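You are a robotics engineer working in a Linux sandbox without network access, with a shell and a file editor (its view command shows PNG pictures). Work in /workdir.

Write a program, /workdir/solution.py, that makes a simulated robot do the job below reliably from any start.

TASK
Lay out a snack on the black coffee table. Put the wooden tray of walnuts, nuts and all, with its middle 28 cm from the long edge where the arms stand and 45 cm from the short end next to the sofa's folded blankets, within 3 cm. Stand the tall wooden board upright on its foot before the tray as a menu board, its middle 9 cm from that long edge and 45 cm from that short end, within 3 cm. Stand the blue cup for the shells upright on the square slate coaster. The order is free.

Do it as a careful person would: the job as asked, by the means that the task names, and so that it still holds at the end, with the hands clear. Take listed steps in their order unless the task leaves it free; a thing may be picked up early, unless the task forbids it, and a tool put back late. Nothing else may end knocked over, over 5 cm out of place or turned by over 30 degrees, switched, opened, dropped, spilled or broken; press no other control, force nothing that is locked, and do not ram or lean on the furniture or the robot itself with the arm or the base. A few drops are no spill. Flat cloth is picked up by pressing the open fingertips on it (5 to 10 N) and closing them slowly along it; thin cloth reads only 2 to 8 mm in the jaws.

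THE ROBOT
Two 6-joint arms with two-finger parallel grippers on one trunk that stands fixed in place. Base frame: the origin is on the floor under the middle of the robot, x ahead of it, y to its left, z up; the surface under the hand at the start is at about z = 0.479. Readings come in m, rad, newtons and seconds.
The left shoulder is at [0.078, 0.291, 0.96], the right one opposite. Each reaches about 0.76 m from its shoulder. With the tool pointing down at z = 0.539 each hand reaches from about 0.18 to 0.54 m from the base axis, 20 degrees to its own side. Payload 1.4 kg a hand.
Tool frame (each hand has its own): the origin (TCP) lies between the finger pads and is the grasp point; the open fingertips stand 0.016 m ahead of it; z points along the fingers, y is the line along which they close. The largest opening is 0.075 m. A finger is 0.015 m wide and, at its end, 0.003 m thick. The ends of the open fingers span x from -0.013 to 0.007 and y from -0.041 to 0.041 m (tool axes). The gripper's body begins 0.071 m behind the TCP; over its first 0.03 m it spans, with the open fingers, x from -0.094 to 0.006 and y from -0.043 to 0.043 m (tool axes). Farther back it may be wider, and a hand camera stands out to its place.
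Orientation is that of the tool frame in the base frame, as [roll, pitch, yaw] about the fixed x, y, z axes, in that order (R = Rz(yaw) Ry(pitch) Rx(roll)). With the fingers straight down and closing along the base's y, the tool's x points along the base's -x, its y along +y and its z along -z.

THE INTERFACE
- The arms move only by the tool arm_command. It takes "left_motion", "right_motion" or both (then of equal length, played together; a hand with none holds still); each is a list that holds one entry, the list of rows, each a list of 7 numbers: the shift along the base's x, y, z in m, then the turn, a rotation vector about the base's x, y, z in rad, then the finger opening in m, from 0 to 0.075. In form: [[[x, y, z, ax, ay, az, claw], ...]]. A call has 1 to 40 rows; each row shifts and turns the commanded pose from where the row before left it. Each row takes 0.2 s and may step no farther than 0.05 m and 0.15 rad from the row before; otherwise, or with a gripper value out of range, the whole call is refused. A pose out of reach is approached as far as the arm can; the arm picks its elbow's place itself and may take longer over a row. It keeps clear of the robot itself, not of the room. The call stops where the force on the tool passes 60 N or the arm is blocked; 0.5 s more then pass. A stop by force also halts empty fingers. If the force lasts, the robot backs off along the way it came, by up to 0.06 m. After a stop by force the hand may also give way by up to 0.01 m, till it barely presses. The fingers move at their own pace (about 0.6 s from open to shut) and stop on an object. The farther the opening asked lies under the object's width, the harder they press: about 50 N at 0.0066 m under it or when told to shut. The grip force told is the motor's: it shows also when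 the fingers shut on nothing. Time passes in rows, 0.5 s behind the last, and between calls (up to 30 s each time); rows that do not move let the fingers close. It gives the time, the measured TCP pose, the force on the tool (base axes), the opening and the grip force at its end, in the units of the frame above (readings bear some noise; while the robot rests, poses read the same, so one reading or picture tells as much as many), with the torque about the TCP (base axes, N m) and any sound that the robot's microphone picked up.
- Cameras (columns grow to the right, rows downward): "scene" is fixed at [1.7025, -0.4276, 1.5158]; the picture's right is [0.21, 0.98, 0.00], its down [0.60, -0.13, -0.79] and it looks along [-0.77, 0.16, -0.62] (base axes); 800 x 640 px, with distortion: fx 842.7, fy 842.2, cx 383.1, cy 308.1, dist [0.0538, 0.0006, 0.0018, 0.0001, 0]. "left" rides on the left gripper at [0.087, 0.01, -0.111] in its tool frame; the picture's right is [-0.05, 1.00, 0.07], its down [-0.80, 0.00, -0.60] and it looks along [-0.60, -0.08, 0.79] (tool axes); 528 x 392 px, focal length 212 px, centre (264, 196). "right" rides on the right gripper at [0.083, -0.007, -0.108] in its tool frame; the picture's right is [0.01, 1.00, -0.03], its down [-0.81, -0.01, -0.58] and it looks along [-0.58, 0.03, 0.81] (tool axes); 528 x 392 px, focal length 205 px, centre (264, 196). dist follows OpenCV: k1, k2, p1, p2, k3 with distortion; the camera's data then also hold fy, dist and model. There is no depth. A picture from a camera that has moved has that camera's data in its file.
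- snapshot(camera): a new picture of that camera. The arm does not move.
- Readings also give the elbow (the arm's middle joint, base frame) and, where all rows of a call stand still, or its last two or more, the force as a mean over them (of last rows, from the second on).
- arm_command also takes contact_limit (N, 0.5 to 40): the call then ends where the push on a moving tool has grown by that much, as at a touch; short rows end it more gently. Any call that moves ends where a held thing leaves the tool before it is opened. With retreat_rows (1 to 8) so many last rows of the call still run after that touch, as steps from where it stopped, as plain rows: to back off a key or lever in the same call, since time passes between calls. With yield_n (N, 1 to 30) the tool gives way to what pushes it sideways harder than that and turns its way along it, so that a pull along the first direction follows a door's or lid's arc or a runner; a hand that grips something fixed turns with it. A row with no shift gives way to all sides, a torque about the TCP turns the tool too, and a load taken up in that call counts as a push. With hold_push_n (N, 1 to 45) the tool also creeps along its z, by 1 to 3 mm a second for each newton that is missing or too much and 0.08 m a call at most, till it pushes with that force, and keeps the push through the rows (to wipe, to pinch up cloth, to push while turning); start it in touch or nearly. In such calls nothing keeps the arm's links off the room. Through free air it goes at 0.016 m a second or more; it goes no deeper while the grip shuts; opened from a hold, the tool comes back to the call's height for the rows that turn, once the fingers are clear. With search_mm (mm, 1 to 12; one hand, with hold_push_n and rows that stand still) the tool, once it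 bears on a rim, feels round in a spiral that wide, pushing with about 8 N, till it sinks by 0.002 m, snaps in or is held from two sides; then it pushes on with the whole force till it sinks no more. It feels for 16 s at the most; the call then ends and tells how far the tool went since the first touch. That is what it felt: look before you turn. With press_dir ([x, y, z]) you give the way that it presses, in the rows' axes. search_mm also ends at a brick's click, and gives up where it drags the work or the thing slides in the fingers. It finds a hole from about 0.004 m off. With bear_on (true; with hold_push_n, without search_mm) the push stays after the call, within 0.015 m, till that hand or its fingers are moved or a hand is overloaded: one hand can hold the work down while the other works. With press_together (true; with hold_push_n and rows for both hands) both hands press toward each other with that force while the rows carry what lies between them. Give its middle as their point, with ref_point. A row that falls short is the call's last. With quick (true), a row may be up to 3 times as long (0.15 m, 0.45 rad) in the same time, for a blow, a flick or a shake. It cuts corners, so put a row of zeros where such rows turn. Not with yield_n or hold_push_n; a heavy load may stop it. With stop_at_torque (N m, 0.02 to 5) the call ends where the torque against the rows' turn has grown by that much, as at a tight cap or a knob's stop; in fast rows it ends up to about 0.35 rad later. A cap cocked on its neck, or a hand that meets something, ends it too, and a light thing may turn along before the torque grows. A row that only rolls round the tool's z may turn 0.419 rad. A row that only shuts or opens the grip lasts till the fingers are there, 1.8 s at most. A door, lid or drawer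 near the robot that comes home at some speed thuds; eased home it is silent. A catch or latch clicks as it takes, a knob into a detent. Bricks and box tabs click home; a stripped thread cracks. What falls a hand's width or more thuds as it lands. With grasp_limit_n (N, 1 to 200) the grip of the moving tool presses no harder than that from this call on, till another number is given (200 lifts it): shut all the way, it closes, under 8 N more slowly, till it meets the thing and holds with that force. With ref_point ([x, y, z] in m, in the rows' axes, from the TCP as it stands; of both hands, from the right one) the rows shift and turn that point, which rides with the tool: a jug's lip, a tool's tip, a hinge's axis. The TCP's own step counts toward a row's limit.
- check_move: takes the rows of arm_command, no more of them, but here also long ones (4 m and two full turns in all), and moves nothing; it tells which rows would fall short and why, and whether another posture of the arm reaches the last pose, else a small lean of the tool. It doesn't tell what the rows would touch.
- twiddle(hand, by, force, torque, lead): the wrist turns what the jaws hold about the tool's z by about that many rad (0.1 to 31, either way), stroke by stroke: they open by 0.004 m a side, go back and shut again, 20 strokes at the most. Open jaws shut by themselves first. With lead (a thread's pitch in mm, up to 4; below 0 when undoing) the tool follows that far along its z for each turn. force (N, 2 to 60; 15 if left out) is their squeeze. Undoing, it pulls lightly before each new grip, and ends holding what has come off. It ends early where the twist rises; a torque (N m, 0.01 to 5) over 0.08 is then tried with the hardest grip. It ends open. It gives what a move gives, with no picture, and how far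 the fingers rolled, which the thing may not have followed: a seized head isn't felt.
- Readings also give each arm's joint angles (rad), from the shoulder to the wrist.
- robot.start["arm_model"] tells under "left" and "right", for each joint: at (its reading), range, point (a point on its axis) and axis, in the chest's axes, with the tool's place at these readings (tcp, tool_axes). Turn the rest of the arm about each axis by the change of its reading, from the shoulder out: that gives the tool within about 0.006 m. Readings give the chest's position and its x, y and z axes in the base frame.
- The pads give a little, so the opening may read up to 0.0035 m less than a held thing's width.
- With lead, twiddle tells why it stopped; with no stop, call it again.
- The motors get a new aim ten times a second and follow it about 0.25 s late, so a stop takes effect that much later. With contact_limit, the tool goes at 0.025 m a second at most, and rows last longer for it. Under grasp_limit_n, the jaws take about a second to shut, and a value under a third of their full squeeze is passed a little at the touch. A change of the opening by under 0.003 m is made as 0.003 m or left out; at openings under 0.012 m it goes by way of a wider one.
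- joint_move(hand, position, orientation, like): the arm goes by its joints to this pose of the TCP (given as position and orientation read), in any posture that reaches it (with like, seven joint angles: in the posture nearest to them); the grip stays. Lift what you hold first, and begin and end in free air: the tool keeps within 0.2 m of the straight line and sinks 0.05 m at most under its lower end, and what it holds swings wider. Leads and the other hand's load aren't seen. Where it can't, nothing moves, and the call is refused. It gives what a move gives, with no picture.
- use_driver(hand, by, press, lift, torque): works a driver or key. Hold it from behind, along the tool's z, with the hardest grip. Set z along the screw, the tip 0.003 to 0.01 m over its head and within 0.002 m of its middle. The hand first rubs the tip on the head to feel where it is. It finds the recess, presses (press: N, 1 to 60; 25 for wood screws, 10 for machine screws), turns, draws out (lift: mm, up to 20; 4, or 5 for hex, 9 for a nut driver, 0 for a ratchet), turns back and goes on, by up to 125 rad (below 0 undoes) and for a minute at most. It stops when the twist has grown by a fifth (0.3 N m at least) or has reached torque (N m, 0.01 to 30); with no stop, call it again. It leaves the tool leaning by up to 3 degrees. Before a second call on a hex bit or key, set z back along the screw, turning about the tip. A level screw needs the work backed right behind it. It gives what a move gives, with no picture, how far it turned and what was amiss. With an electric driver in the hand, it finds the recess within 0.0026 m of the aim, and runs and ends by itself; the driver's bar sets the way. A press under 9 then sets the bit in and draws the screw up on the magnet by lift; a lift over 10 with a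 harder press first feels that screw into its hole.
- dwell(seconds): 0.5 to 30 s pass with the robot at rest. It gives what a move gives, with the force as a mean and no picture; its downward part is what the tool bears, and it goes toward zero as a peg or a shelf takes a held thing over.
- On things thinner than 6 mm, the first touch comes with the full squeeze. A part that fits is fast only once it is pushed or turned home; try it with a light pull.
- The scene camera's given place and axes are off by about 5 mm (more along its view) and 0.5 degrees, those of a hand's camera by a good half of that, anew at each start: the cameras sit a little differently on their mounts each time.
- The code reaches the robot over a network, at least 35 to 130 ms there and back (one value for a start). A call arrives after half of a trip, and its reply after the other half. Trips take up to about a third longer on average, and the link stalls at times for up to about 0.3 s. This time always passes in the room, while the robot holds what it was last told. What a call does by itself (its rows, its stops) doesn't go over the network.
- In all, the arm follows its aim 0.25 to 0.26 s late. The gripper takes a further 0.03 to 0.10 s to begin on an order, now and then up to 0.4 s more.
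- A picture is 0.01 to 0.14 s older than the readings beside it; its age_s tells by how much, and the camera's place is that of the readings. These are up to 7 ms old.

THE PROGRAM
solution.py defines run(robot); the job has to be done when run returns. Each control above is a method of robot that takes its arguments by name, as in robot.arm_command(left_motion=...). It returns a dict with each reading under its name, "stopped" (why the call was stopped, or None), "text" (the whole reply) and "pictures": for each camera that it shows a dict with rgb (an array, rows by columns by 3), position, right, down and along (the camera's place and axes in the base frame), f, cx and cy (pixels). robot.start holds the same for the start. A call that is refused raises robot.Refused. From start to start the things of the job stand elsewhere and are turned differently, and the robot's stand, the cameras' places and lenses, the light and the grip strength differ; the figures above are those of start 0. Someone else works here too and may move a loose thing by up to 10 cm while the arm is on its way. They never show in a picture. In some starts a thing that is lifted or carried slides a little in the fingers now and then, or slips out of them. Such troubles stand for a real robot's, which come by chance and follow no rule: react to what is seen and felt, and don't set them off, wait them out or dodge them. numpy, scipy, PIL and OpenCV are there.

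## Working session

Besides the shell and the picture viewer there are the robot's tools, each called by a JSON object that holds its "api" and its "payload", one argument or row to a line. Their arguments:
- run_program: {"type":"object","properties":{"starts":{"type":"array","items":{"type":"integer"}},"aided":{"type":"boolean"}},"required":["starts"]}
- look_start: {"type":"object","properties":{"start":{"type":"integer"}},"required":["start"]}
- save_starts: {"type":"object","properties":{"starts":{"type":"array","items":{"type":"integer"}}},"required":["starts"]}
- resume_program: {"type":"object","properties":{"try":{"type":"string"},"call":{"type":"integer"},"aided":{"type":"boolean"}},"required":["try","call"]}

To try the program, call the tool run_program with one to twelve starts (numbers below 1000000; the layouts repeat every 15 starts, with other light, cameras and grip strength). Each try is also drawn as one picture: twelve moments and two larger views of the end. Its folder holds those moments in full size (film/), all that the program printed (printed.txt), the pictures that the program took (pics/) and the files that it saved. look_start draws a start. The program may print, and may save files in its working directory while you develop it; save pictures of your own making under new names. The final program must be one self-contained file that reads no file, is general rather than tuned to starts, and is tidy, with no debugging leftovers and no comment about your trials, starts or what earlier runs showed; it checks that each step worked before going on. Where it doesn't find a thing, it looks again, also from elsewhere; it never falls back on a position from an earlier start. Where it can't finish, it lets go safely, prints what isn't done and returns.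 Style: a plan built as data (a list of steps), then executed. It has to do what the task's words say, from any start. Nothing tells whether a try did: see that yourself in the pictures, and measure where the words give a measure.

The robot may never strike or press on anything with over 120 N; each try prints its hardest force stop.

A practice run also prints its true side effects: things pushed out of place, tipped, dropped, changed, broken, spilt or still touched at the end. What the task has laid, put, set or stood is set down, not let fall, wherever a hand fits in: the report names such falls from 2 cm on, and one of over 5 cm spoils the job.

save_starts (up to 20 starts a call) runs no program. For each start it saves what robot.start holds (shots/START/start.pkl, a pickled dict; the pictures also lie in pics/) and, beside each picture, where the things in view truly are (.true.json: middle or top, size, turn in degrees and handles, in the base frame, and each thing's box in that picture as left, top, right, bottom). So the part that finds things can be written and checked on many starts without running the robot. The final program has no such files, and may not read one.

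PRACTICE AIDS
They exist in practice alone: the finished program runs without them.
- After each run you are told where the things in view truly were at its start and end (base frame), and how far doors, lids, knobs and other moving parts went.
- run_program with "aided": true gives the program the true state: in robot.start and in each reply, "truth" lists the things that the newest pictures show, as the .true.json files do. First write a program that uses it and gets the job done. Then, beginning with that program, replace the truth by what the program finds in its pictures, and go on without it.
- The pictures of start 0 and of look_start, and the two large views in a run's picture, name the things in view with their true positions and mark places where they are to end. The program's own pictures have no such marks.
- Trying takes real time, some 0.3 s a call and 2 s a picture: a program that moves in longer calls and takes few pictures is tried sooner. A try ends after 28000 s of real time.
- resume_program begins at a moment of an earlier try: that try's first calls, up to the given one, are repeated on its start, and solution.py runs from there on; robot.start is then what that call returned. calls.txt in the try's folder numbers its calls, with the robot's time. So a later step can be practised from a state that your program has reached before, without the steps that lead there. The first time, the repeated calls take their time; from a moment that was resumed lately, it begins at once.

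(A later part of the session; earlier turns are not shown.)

View /workdir/view/m1.png

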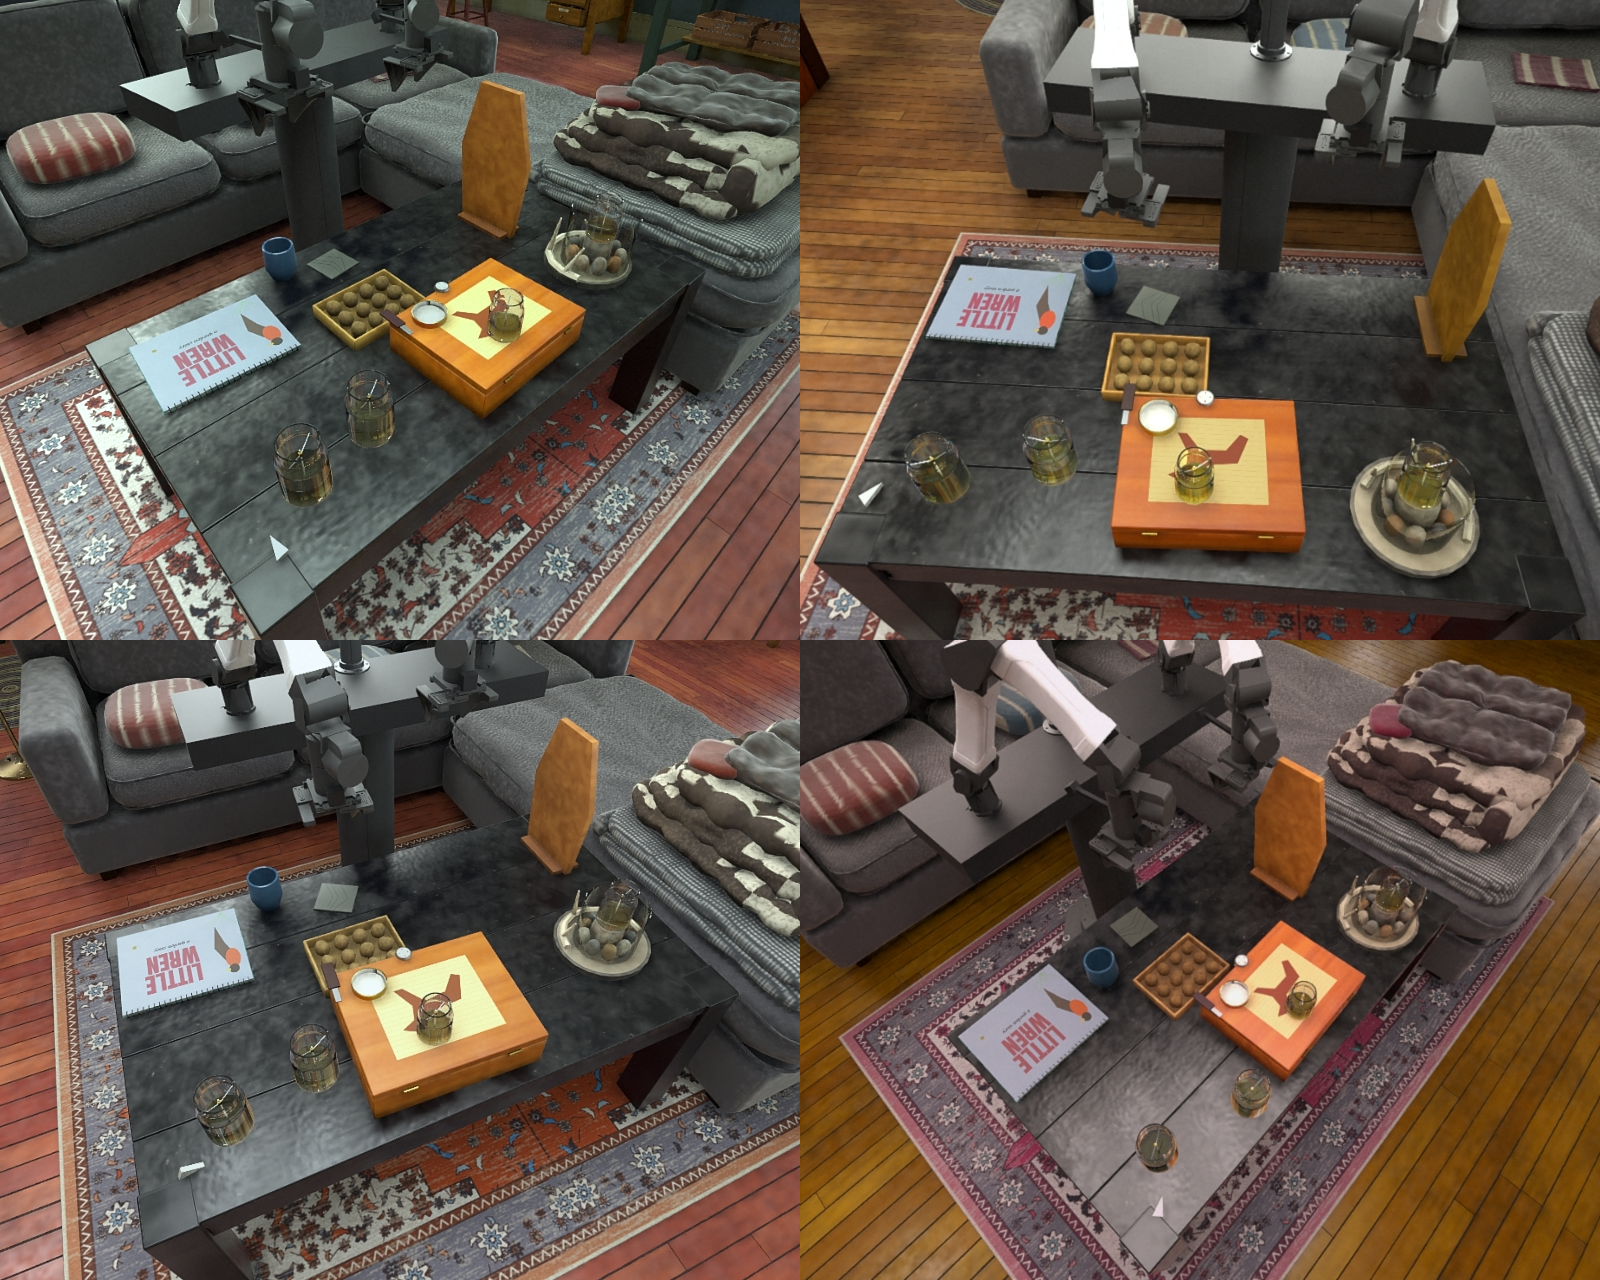

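View /workdir/view/m2.png

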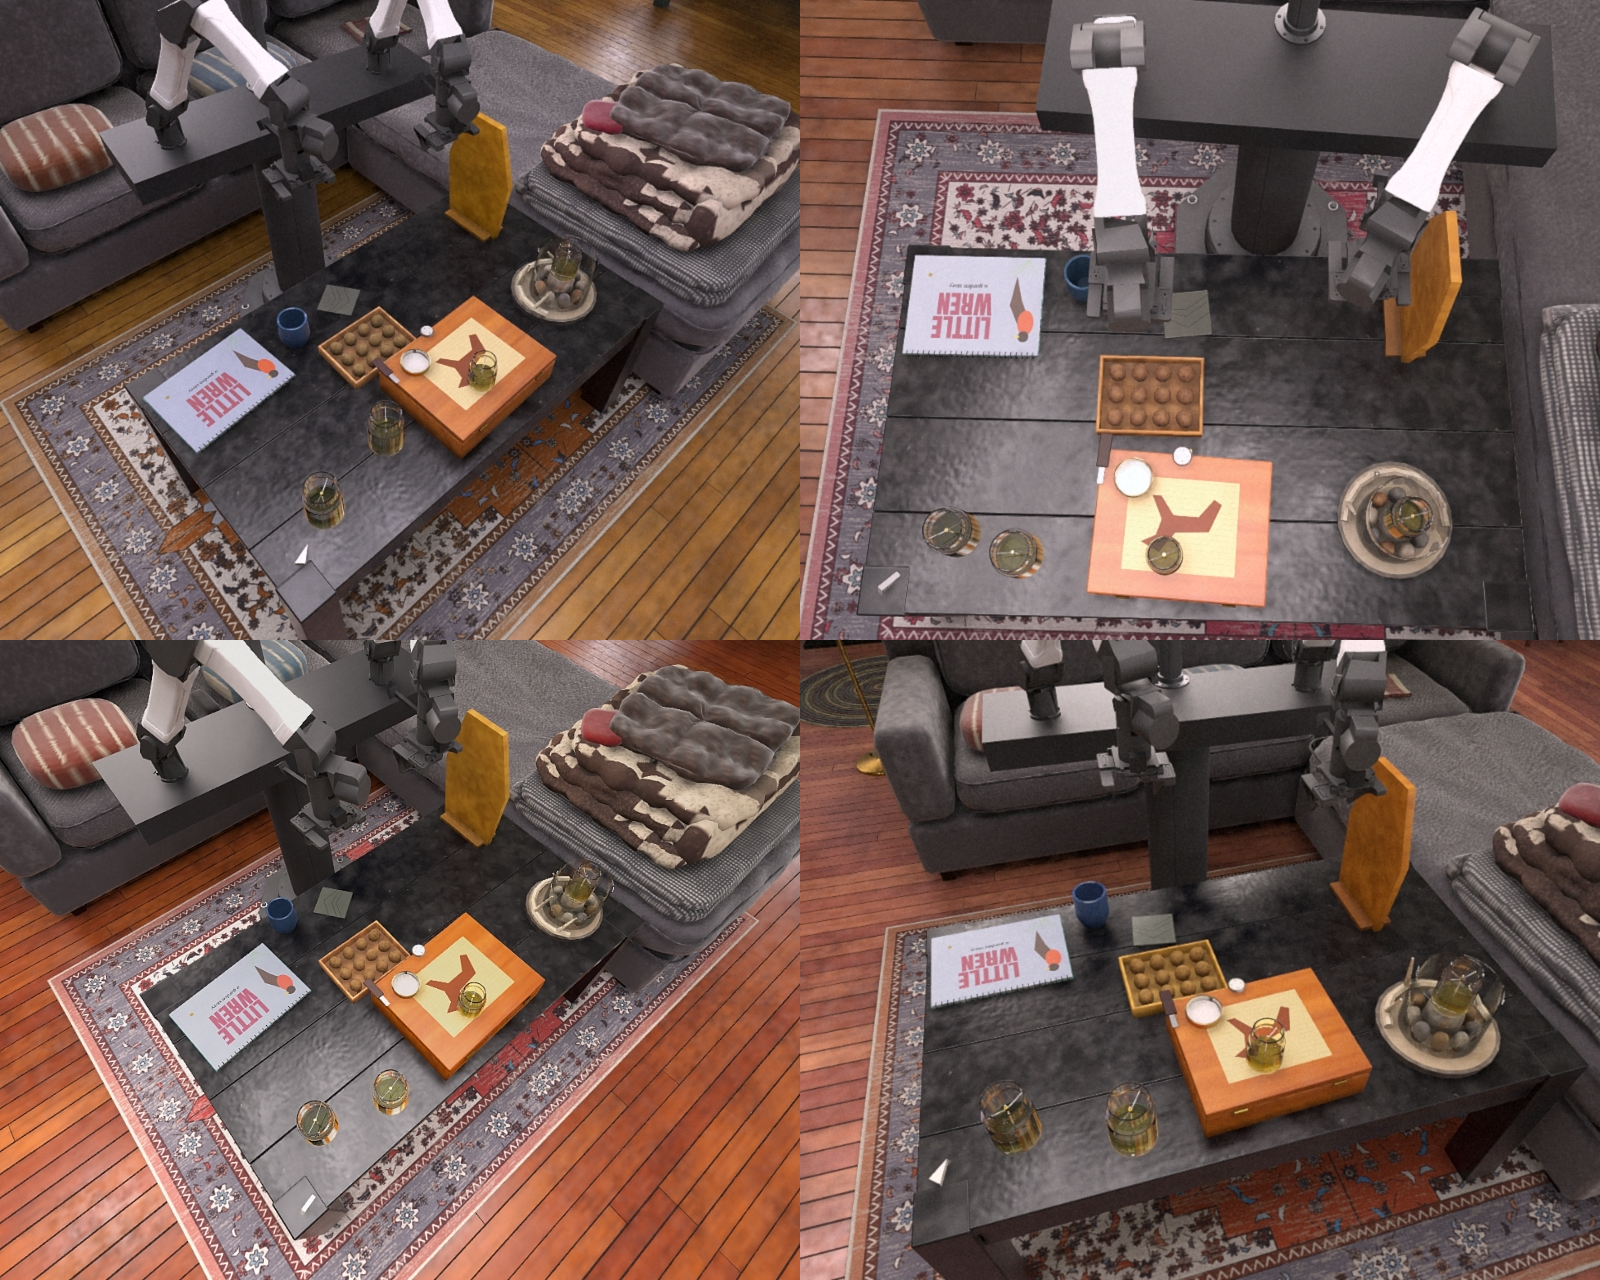

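View /workdir/view/m3.png

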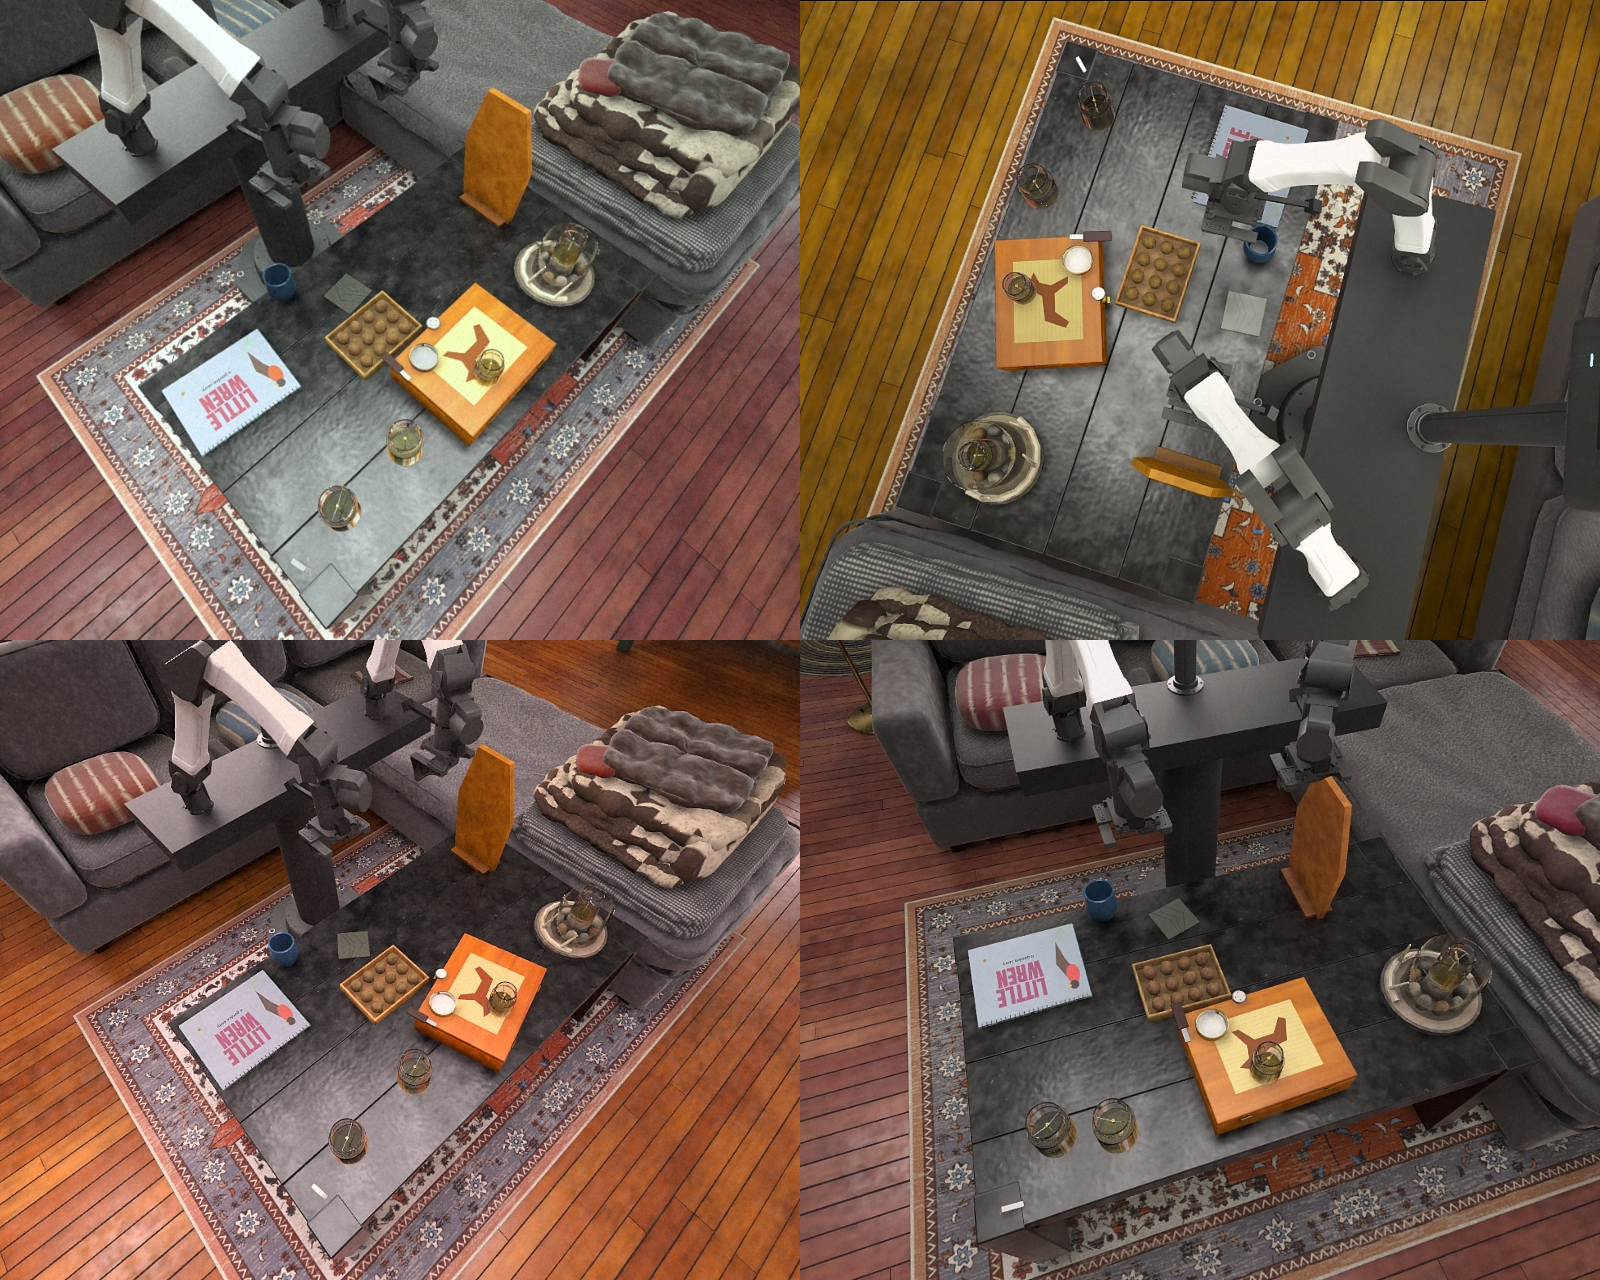

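```bash
cd /workdir; cat > dev/common.py <<'E'
import json,pickle,sys,numpy as np,cv2
def load(s):
    d=pickle.load(open(f'/workdir/shots/{s}/start.pkl','rb'))
    th={}
    for c in ('scene','left','right'):
        for t in json.load(open(f'/workdir/shots/{s}/pics/000_{c}.true.json'))['things']:
            if t['name']!='walnut': th[t['name']]=t
    return d,th
def project(cam,P):
    P=np.asarray(P,float)-cam['position']
    z=P@cam['along']; z=np.where(z>1e-3,z,1e-3)
    x=P@cam['right']/z; y=P@cam['down']/z
    if 'dist' in cam:
        k1,k2,p1,p2,k3=cam['dist']
        r2=np.minimum(x*x+y*y,4); k=1+r2*(k1+r2*(k2+r2*k3))
        x,y=x*k+2*p1*x*y+p2*(r2+2*x*x), y*k+p1*(r2+2*y*y)+2*p2*x*y
    return np.stack([cam['cx']+cam['f']*x,cam['cy']+cam.get('fy',cam['f'])*y],-1)
def tframe(th):
    T=th['coffee table top']; a=np.radians(T['yaw']+90)
    R=np.array([[np.cos(a),-np.sin(a),0],[np.sin(a),np.cos(a),0],[0,0,1]])
    return np.array(T['top']),R
def rect(cam,o,R,ur,vr,res,dz=0):
    u=np.arange(ur[0],ur[1],res); v=np.arange(vr[0],vr[1],res)
    U,V=np.meshgrid(u,v,indexing='ij')
    P=o+np.stack([U,V,0*U+dz],-1)@R.T
    px=project(cam,P).astype(np.float32)
    return cv2.remap(cam['rgb'],px[...,0],px[...,1],cv2.INTER_CUBIC)
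def save(n,im): cv2.imwrite('/workdir/view/'+n,im[...,::-1] if im.ndim==3 else im)
E
cat > dev/r1.py <<'E'
from common import *
ims=[]
for s in (0,9,13,10):
    d,th=load(s); o,R=tframe(th)
    im=rect(d['pictures']['scene'],o,R,(-.5,.5),(-.8,.8),0.002)
    im=(255*(im/255.)**0.7).astype(np.uint8)
    for u in (-.361,.361):
        for v in (-.604,0,.604):
            cv2.circle(im,(int((v+.8)/.002),int((u+.5)/.002)),3,(0,255,0),1)
    ims.append(im)
save('a.png',np.vstack([np.hstack(ims[:2]),np.hstack(ims[2:])]))
for s in range(20):
    d,th=load(s); c=d['pictures']['scene']; print(s,c.get('model'),c.get('dist'),c['cx'],c['cy'],c['rgb'].shape,[ (d['pictures'][k]['f'],d['pictures'][k].get('dist')) for k in ('left','right')])
E
cd dev; python3 r1.py
```

```text
0 radial [0.0538 0.0006 0.0018 0.0001 0.    ] 383.1 308.1 (640, 800, 3) [(211.7, None), (205.3, None)]
1 radial [ 0.0148  0.0089 -0.0001  0.      0.    ] 409.9 321.8 (640, 800, 3) [(224.7, None), (221.4, None)]
2 radial [ 0.0036  0.0036  0.0006 -0.0006  0.    ] 392.2 330.7 (640, 800, 3) [(197.9, None), (208.6, None)]
3 radial [-0.0145  0.0046  0.0013  0.0002  0.    ] 396.4 319.5 (640, 800, 3) [(189.6, None), (222.4, None)]
4 radial [-0.0156 -0.0003 -0.0001 -0.0007  0.    ] 400.7 312.0 (640, 800, 3) [(226.3, None), (182.3, None)]
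5 radial [ 0.0391 -0.0015  0.0004  0.0013  0.    ] 397.8 326.9 (640, 800, 3) [(204.8, None), (204.7, None)]
6 radial [-0.0064 -0.0102  0.0001 -0.0011  0.    ] 392.4 300.8 (640, 800, 3) [(222.4, None), (187.1, None)]
7 radial [-0.0108  0.001  -0.0007  0.0016  0.    ] 402.8 323.7 (640, 800, 3) [(187.5, None), (193.5, None)]
8 radial [-0.0073 -0.0074 -0.0004 -0.0007  0.    ] 402.4 325.2 (640, 800, 3) [(211.0, None), (220.6, None)]
9 radial [ 0.0138 -0.0081  0.0006 -0.0004  0.    ] 395.1 328.9 (640, 800, 3) [(219.4, None), (220.0, None)]
10 radial [ 0.0185  0.0163 -0.0002  0.0002  0.    ] 395.3 310.4 (640, 800, 3) [(193.3, None), (179.6, None)]
11 radial [ 0.0147 -0.0159 -0.0019  0.0004  0.    ] 388.4 319.4 (640, 800, 3) [(215.3, None), (207.7, None)]
12 radial [-0.0181  0.012  -0.0005 -0.0002  0.    ] 407.5 324.8 (640, 800, 3) [(220.0, None), (210.4, None)]
13 radial [ 0.0049 -0.0036 -0.0005  0.0003  0.    ] 399.8 324.0 (640, 800, 3) [(203.5, None), (179.8, None)]
14 radial [ 0.01   -0.0031 -0.0009 -0.0007  0.    ] 390.4 322.4 (640, 800, 3) [(179.7, None), (224.9, None)]
15 radial [0.0353 0.0001 0.0021 0.     0.    ] 389.5 316.7 (640, 800, 3) [(198.0, None), (206.8, None)]
16 radial [-0.0024 -0.0042 -0.0012 -0.0013  0.    ] 402.2 322.8 (640, 800, 3) [(203.0, None), (187.1, None)]
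17 radial [ 0.0097  0.0045 -0.0005 -0.0001  0.    ] 384.7 324.7 (640, 800, 3) [(180.4, None), (192.3, None)]
18 radial [ 0.0115 -0.0069  0.0007 -0.0003  0.    ] 423.7 316.8 (640, 800, 3) [(184.6, None), (216.8, None)]
19 radial [ 0.0076 -0.0025 -0.0003  0.0004  0.    ] 383.3 328.1 (640, 800, 3) [(182.1, None), (192.6, None)]
```

View /workdir/view/a.png

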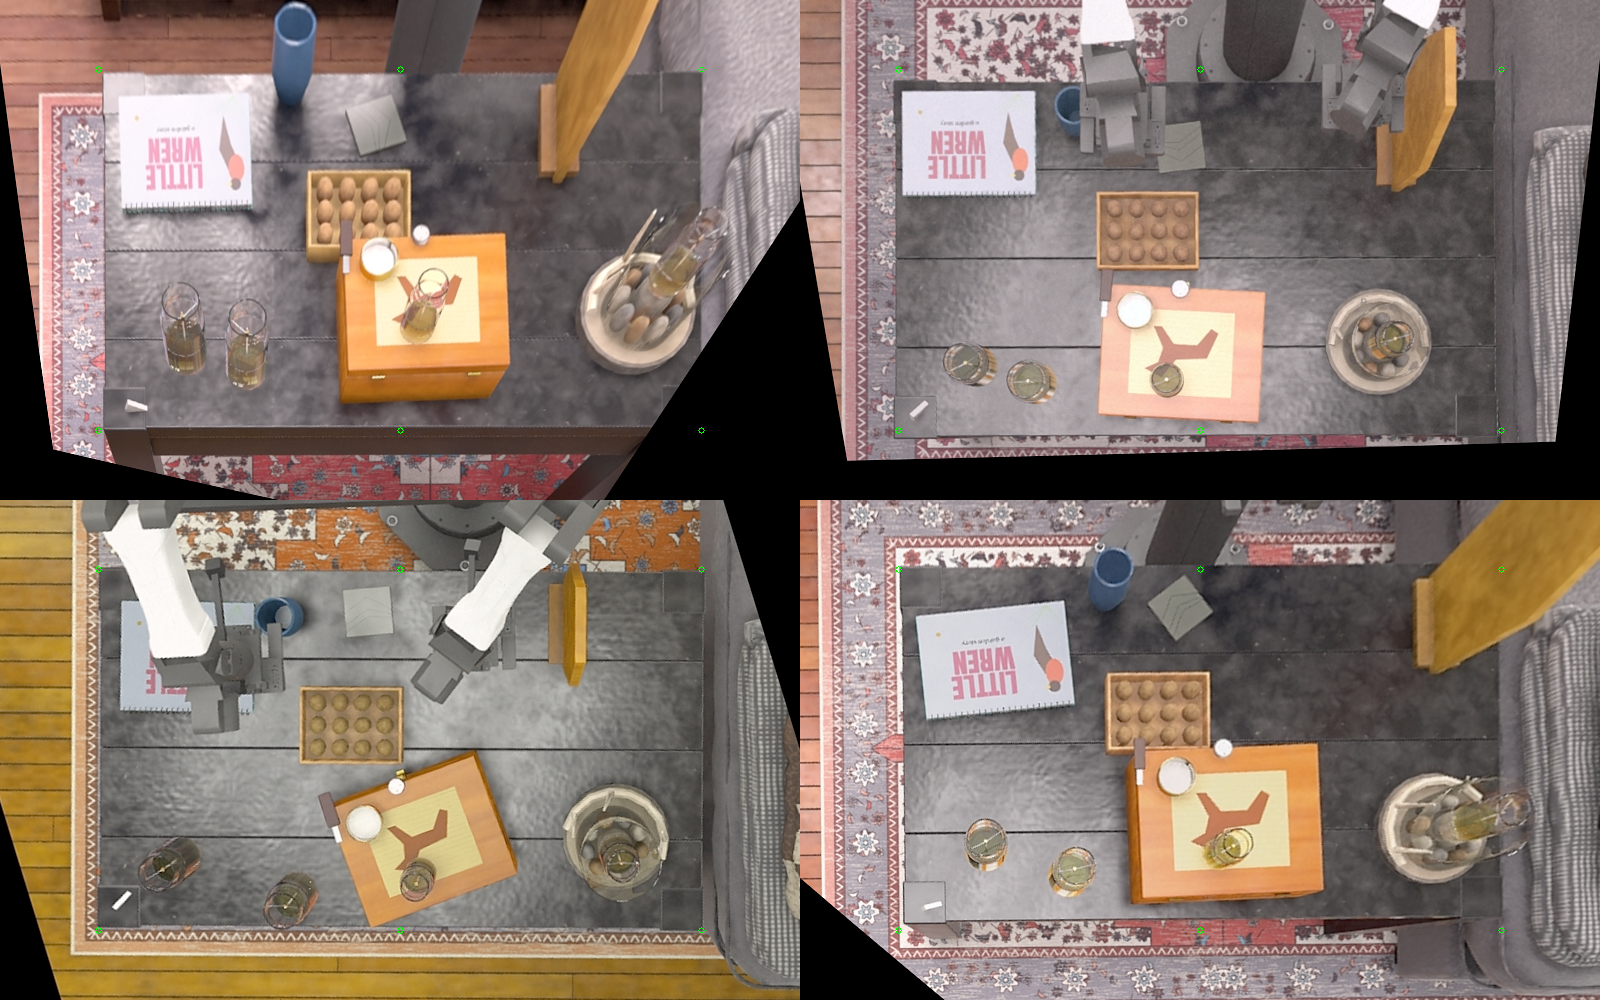

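{"api": "look_start", "payload": {
  "start": 13
}}

```text
clock: 0.0
left_position: [0.3324, 0.044, 0.8138]
left_orientation: [-3.14, 0.012, 3.138]
left_ft_force: [0.3, 0.8, 0.8]
left_ft_torque: [0.0, 0.01, 0.01]
left_grip_width: 0.075
left_gripper_force: 0.0
left_joint angles: [0.682, 0.651, 0.0, 1.634, 0.846, 1.578, 0.679]
left_elbow: [0.2001, 0.186, 1.1699]
right_position: [0.3555, -0.2938, 0.8665]
right_orientation: [3.135, 0.0, 3.141]
right_ft_force: [0.1, -0.9, -0.3]
right_ft_torque: [0.04, 0.0, 0.06]
right_grip_width: 0.075
right_gripper_force: 0.1
right_joint angles: [0.016, 0.342, 0.0, 1.883, 0.916, 1.564, 0.014]
right_elbow: [0.1689, -0.298, 1.209]
chest position: [0.0002, 0.0002, 0.96]
chest axes: [[1.0, 0.0, 0.0], [0.0, 1.0, 0.0], [0.0, 0.0, 1.0]]
pictures: runs/002_start13/pics/000_scene.png, runs/002_start13/pics/000_right.png, runs/002_start13/pics/000_left.png
```

```bash
cd /workdir/dev; cat > kin.py <<'E'
import numpy as np
from scipy.spatial.transform import Rotation as Rot
from scipy.optimize import least_squares
def rv(v): return Rot.from_rotvec(v).as_matrix()
class Arm:
    def __init__(s,start,hand):
        m=start['arm_model'][hand]; k=[0,1,3,4,5,6]
        s.at=np.array(m['at'])[k]; s.rng=np.array(m['range'])[k]; s.pt=np.array(m['point'])[k]+start['chest position']; s.ax=np.array(m['axis'])[k]
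        s.ax/=np.linalg.norm(s.ax,axis=1)[:,None]
        s.tcp=np.array(m['tcp'])+start['chest position']; s.R=np.array(m['tool_axes']).T
    def fk(s,q):
        p,R=s.tcp,s.R
        for i in range(5,-1,-1):
            T=rv(s.ax[i]*(q[i]-s.at[i])); p=s.pt[i]+T@(p-s.pt[i]); R=T@R
        return p,R
    def ik(s,p,R,q0=None):
        def f(q):
            a,B=s.fk(q); return np.r_[a-p,0.2*Rot.from_matrix(B@R.T).as_rotvec()]
        r=least_squares(f,s.at if q0 is None else q0,bounds=(s.rng[:,0],s.rng[:,1]))
        return r.x,np.linalg.norm(r.fun)
DOWN=np.diag([-1.,1,-1])
E
cat > k1.py <<'E'
from common import *; from kin import *
d,th=load(0); A=Arm(d,'right')
print(A.R, Rot.from_euler('xyz',d['right_orientation']).as_matrix())
for s in range(15):
    d,th=load(s); o,R=tframe(th)
    out=[]
    for tilt in (0,15,25,35):
        o2=[]
        for uv in ((-.049-.072,-.095),(-.085-.072,.15)):
            p=o+R@[uv[0],uv[1],.028]
            q,e=A.ik(p,R@rv([np.radians(tilt),0,0])@rv([0,0,np.pi/2])@DOWN); 
            q2,e2=A.ik(p,R@rv([np.radians(tilt),0,0])@rv([0,0,-np.pi/2])@DOWN); o2.append(int(1000*min(e,e2)))
        out.append(o2)
    out.append('short')
    for tilt in (0,15,25,35,45):
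        o2=[]
        for uv in ((-.049,-.095-.097),(-.085,.15-.097)):
            p=o+R@[uv[0],uv[1],.028]
            q,e=A.ik(p,R@rv([0,-np.radians(tilt),0])@DOWN); o2.append(int(1000*e))
        out.append(o2)
    print(s,out)
E
python3 k1.py
```

```text
[[-1.     -0.0023 -0.0014]
 [-0.0023  1.      0.0061]
 [ 0.0013  0.0061 -1.    ]] [[-0.99999673 -0.00157943 -0.00201045]
 [-0.00159265  0.99997702  0.00658941]
 [ 0.002       0.00659259 -0.99997627]]
0 [[0, 33], [0, 7], [0, 0], [0, 0], 'short', [24, 40], [0, 6], [0, 0], [0, 0], [0, 0]]
1 [[0, 22], [0, 0], [0, 0], [0, 0], 'short', [28, 35], [0, 0], [0, 0], [0, 0], [0, 0]]
2 [[0, 28], [0, 1], [0, 0], [0, 0], 'short', [23, 35], [0, 1], [0, 0], [0, 0], [0, 0]]
3 [[0, 25], [0, 0], [0, 0], [0, 0], 'short', [22, 33], [0, 0], [0, 0], [0, 0], [0, 0]]
4 [[0, 12], [0, 0], [0, 0], [0, 0], 'short', [34, 33], [0, 0], [0, 0], [0, 0], [0, 0]]
5 [[0, 35], [0, 20], [0, 4], [0, 0], 'short', [36, 53], [0, 19], [0, 0], [0, 0], [0, 0]]
6 [[0, 13], [0, 0], [0, 0], [0, 0], 'short', [16, 22], [0, 0], [0, 0], [0, 0], [0, 0]]
7 [[0, 29], [0, 0], [0, 0], [0, 0], 'short', [4, 27], [0, 0], [0, 0], [0, 0], [0, 0]]
8 [[6, 54], [6, 38], [2, 32], [1, 26], 'short', [72, 89], [34, 55], [10, 34], [0, 15], [0, 0]]
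9 [[0, 14], [0, 0], [0, 0], [0, 0], 'short', [26, 28], [0, 0], [0, 0], [0, 0], [0, 0]]
10 [[0, 49], [0, 30], [0, 14], [0, 0], 'short', [34, 59], [0, 26], [0, 6], [0, 0], [0, 0]]
11 [[0, 49], [0, 30], [0, 13], [0, 0], 'short', [32, 58], [0, 25], [0, 5], [0, 0], [0, 0]]
12 [[0, 65], [0, 49], [0, 40], [0, 27], 'short', [58, 85], [20, 53], [0, 33], [0, 15], [0, 1]]
13 [[0, 29], [0, 1], [0, 0], [0, 0], 'short', [23, 36], [0, 1], [0, 0], [0, 0], [0, 0]]
14 [[0, 48], [0, 31], [0, 25], [0, 12], 'short', [53, 73], [14, 40], [0, 19], [0, 0], [0, 0]]
```

View /workdir/runs/002_start13/pics/000_scene.png

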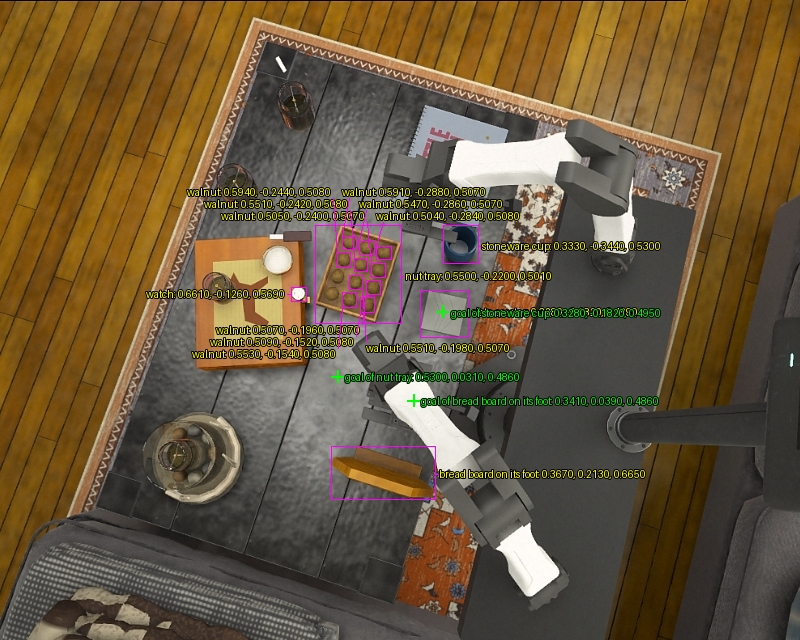

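```bash
cd /workdir/dev; cat > k2.py <<'E'
from common import *; from kin import *
d,th=load(0)
def aik(hand,p,R):
    # analytic: returns reach distance and joint5/6
    sg=1 if hand=='left' else -1
    base=np.array([0.06,0.3*sg,0.96])
    w=p-R[:,0]*0.0443-R[:,2]*0.1665   # J5/J6 crossing
    r=w-base; az=np.arctan2(r[1],r[0]); er=np.array([np.cos(az),np.sin(az),0]); et=np.array([-np.sin(az),np.cos(az),0])
    z=R[:,2]; zp=z-et*(z@et); zp/=np.linalg.norm(zp)
    j4=w-zp*0.0738
    D=np.linalg.norm(j4-base-er*0.02)
    a5=np.cross(zp,et)
    x0=-a5*np.sign(a5@er); j6=np.arctan2(np.cross(x0,R[:,0])@z,x0@R[:,0])
    return D,np.degrees(j6)
if __name__=='__main__':
  A=Arm(d,'right'); print(np.linalg.norm(np.diff(A.pt,axis=0),axis=1)); print(aik('right',A.tcp,A.R),np.linalg.norm(A.pt[3]-A.pt[1]),A.at)
  l1,l2=np.linalg.norm(A.pt[2]-A.pt[1]),np.linalg.norm(A.pt[3]-A.pt[2]); print('elbow bend',np.arccos((A.pt[2]-A.pt[1])@(A.pt[3]-A.pt[2])/l1/l2))
  for s in range(15):
    d,th=load(s); o,R=tframe(th)
    out=[]
    for hand,off,roll,tilt in (('right',0,1,25),('right',0,1,35),('right',-.044,1,30),('right',0,-1,20),('right',0,-1,30),('right',-.044,-1,20),('left',0,1,-20),('left',0,-1,-20)):
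        p=o+R@[-.085-.072,.15+off,.03]
        D,j=aik(hand,p,R@rv([np.radians(tilt),0,0])@rv([0,0,roll*np.pi/2])@DOWN); out.append('%3d/%4d'%(D*1000,j))
    for tilt in (25,35):
        p=o+R@[-.085,.15-.097,.03]
        D,j=aik('right',p,R@rv([0,-np.radians(tilt),0])@DOWN); out.append('%3d/%4d'%(D*1000,j))
    print('%2d'%s,'  '.join(out))
E
python3 k2.py
python3 -c "
from PIL import Image
a=Image.open('../shots/13/pics/000_scene.png').crop((360,120,560,280)).resize((800,640),Image.BICUBIC)
b=Image.open('../shots/4/pics/000_scene.png').crop((180,0,380,160)).resize((800,640),Image.BICUBIC)
im=Image.new('RGB',(1600,640)); im.paste(a,(0,0)); im.paste(b,(800,0)); im.point(lambda v:255*(v/255)**0.6).save('../view/a.png')"
```

```text
[0.04553965 0.26401526 0.25222183 0.08393331 0.05300462]
(np.float64(0.36457110209551286), np.float64(19.917807362654653)) 0.36421094162586604 [0.35029 0.42446 1.81602 0.90042 1.56451 0.34802]
elbow bend 1.5758293548664615
 0 503/ -46  484/ -46  471/ -51  484/ 125  478/ 125  465/ 120  445/-112  459/  57  493/  28  469/  28
 1 490/ -50  473/ -50  461/ -55  474/ 121  470/ 120  458/ 116  484/-114  502/  56  483/  25  457/  24
 2 494/ -47  476/ -47  463/ -52  477/ 124  472/ 123  459/ 118  481/-112  497/  58  486/  27  461/  26
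 3 489/ -48  471/ -48  458/ -53  472/ 123  467/ 123  454/ 118  479/-112  496/  57  481/  27  456/  26
 4 483/ -53  468/ -54  457/ -59  471/ 117  469/ 116  457/ 112  525/-115  546/  56  479/  22  453/  21
 5 522/ -47  503/ -47  490/ -51  503/ 125  497/ 124  484/ 120  409/-113  422/  55  513/  28  487/  27
 6 472/ -49  455/ -49  443/ -54  456/ 122  453/ 121  440/ 116  436/-118  458/  51  465/  25  440/  25
 7 489/ -42  469/ -42  454/ -46  467/ 130  460/ 129  446/ 125  428/-110  439/  58  477/  32  453/  32
 8 570/ -50  552/ -50  540/ -54  552/ 122  545/ 122  534/ 117  452/-108  463/  60  563/  26  535/  25
 9 476/ -51  460/ -52  449/ -57  463/ 119  460/ 118  448/ 113  437/-120  461/  49  471/  23  445/  22
10 535/ -44  515/ -43  500/ -48  513/ 128  506/ 128  493/ 124  433/-107  440/  60  524/  31  499/  30
11 534/ -44  513/ -43  499/ -47  511/ 128  503/ 128  490/ 124  426/-106  434/  61  522/  31  497/  31
12 572/ -45  552/ -45  538/ -49  550/ 127  542/ 127  529/ 123  523/-101  526/  69  562/  30  536/  29
13 494/ -47  476/ -47  463/ -52  476/ 124  471/ 123  459/ 119  463/-112  479/  57  486/  27  460/  27
14 552/ -47  532/ -47  519/ -51  531/ 124  523/ 124  511/ 120  494/-105  503/  64  542/  28  515/  27
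```

View /workdir/view/a.png

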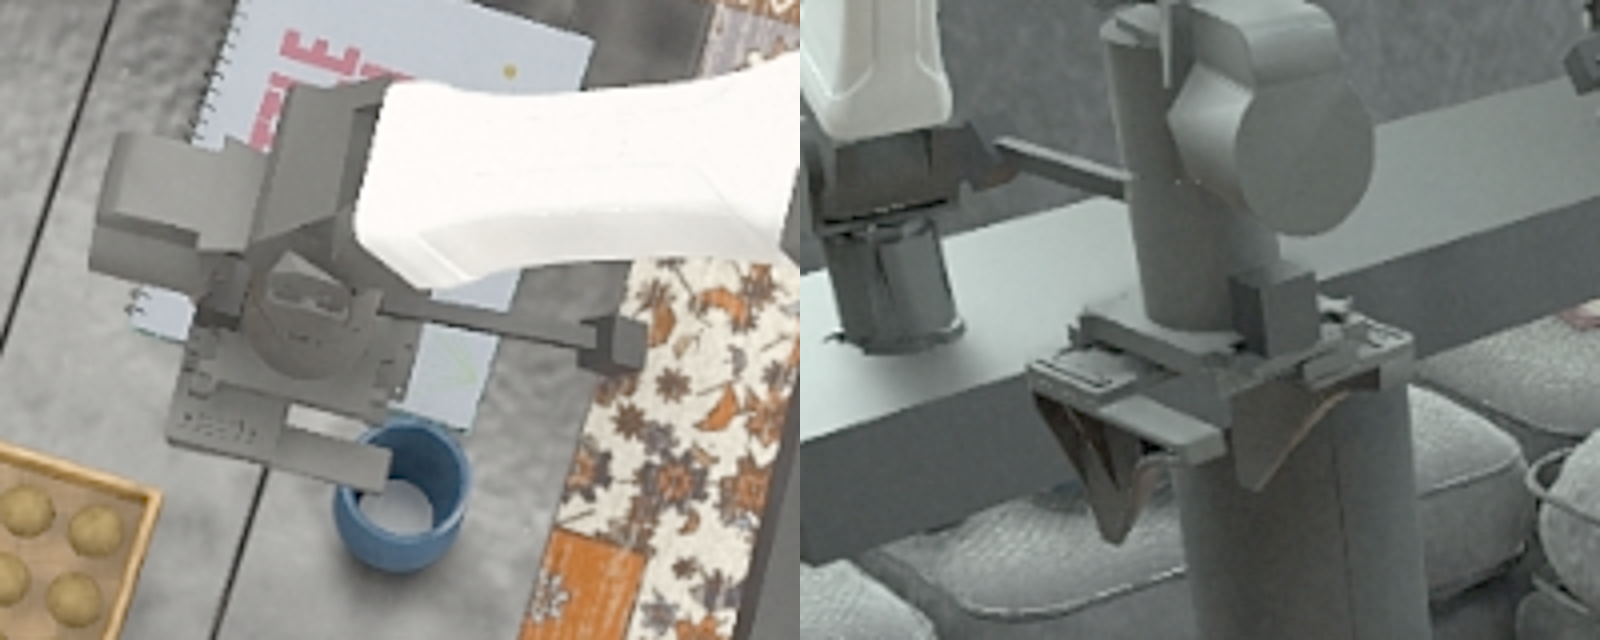

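```bash
cd /workdir; cat > dev/exp_head.py <<'E'
import numpy as np, pickle
from scipy.spatial.transform import Rotation as Rot
def rv(v): return Rot.from_rotvec(v).as_matrix()
DOWN=np.diag([-1.,1,-1])
np.set_printoptions(precision=4,suppress=True,linewidth=200)
class H:
    def __init__(s,robot,name,W):
        s.r=robot; s.n=name; s.W=W; s.read(robot.start); s.cp=s.p.copy(); s.cR=s.R.copy(); s.g=0.075
    def read(s,d):
        s.d=d; s.p=np.array(d[s.n+'_position']); s.R=Rot.from_euler('xyz',d[s.n+'_orientation']).as_matrix()
        for t in d.get('truth',[]): s.W[t['name']]=t
    def go(s,p=None,R=None,g=None,v=0.03,hold=0,tag='',**kw):
        p=s.cp if p is None else np.array(p); R=s.cR if R is None else R; g=s.g if g is None else g
        dp=p-s.cp; dr=Rot.from_matrix(R@s.cR.T).as_rotvec()
        n=int(min(40-hold,max(1,np.ceil(np.linalg.norm(dp)/v),np.ceil(np.linalg.norm(dr)/min(0.14,v*6)))))
        rows=[[*map(float,dp/n),*map(float,dr/n),g]]*n+[[0,0,0,0,0,0,g]]*hold
        d=s.r.arm_command(**{s.n+'_motion':[rows]},**kw); s.cp=p; s.cR=R; s.g=g; s.read(d)
        print(tag,s.n,'t',d['clock'],'p',s.p,'err',np.round(1000*(s.p-p),1),np.round(np.degrees(Rot.from_matrix(s.R@R.T).as_rotvec()),1),'F',d[s.n+'_ft_force'],d[s.n+'_ft_torque'],'w',d[s.n+'_grip_width'],d[s.n+'_gripper_force'],d['stopped'],list(d.get('pictures',{})))
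        return d
LOG=[]
def snap(robot,cam,W,tag='',show=None):
    d=robot.snapshot(camera=cam); LOG.append((tag,d))
    for t in d.get('truth',[]): W[t['name']]=t
    if show: t=W[show]; print('   ',tag,show,t['centre'],t['yaw'],t['tilt'],t['foot_top_z'])
    pickle.dump(LOG,open('log.pkl','wb'))
    return d
E
cat dev/exp_head.py > solution.py; cat >> solution.py <<'E'
def run(robot):
    W={}; r=H(robot,'right',W); l=H(robot,'left',W); Z=np.array([0,0,1.])
    t=W['nut tray']; z0=t['foot_top_z'][0]; T=rv([0,0,np.radians(t['yaw']+90)])
    g=np.array(t['centre'])+T@[-0.071,0,0]; g[2]=z0+0.028
    R=T@rv([np.radians(15),0,0])@rv([0,0,np.pi/2])@DOWN
    d=r.go(g+Z*0.15,R,0.03,tag='above'); print(d['text'])
    r.go(tag='zero'); r.go(tag='zero')
    print(robot.check_move(right_motion=[[[0.3,0,0,0,0,0,0.03]]]))
    d=snap(robot,'right',W,'t15'); print(d['text']); snap(robot,'scene',W,'t15')
    r.go(g+Z*0.06,v=0.015,tag='6'); snap(robot,'right',W,'t6');snap(robot,'scene',W,'t6')
    r.go(r.cp+[0.003,0,0],tag='+3x');r.go(r.cp+[0.003,0,0],tag='+3x');r.go(r.cp+[-0.003,0,0],tag='-3x');r.go(r.cp+[-0.003,0,0],tag='-3x')
    r.go(r.cp+[0,0.003,0],tag='+3y');r.go(r.cp+[0,0.003,0],tag='+3y');r.go(r.cp+[0,-0.003,0],tag='-3y');r.go(r.cp+[0,-0.003,0],tag='-3y')
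    r.go(g+Z*0.2)
    c=W['stoneware cup']; g=np.array(c['centre'])+[0,-0.035,0]; g[2]=c['foot_top_z'][1]-0.01
    r.go(g+Z*0.12,DOWN,0.045,tag='cup'); snap(robot,'right',W,'c12')
    r.go(g+Z*0.06,DOWN,v=0.015); snap(robot,'right',W,'c6'); snap(robot,'scene',W,'c6')
    b=W['bread board on its foot']; g=np.array(b['centre']); g[2]=b['foot_top_z'][1]-0.015
    l.go(l.cp+Z*0.04); l.go(g+Z*0.12,DOWN); snap(robot,'left',W,'b12'); l.go(g+Z*0.06,v=0.015); snap(robot,'left',W,'b6'); snap(robot,'scene',W,'b6')
    r.go(r.cp+Z*0.06); r.go([0.36,-0.03,r.cp[2]],g=0.0); r.go([0.36,-0.03,z0+0.06]); snap(robot,'right',W,'x')
    d=r.go([0.36,-0.03,z0-0.01],v=0.004,contact_limit=5,tag='touch'); print(d['text']); snap(robot,'right',W,'x');snap(robot,'scene',W,'x')
    r.go(tag='zero'); r.go(r.cp+Z*0.05,tag='up5')
E
```

```text
(no output)
```

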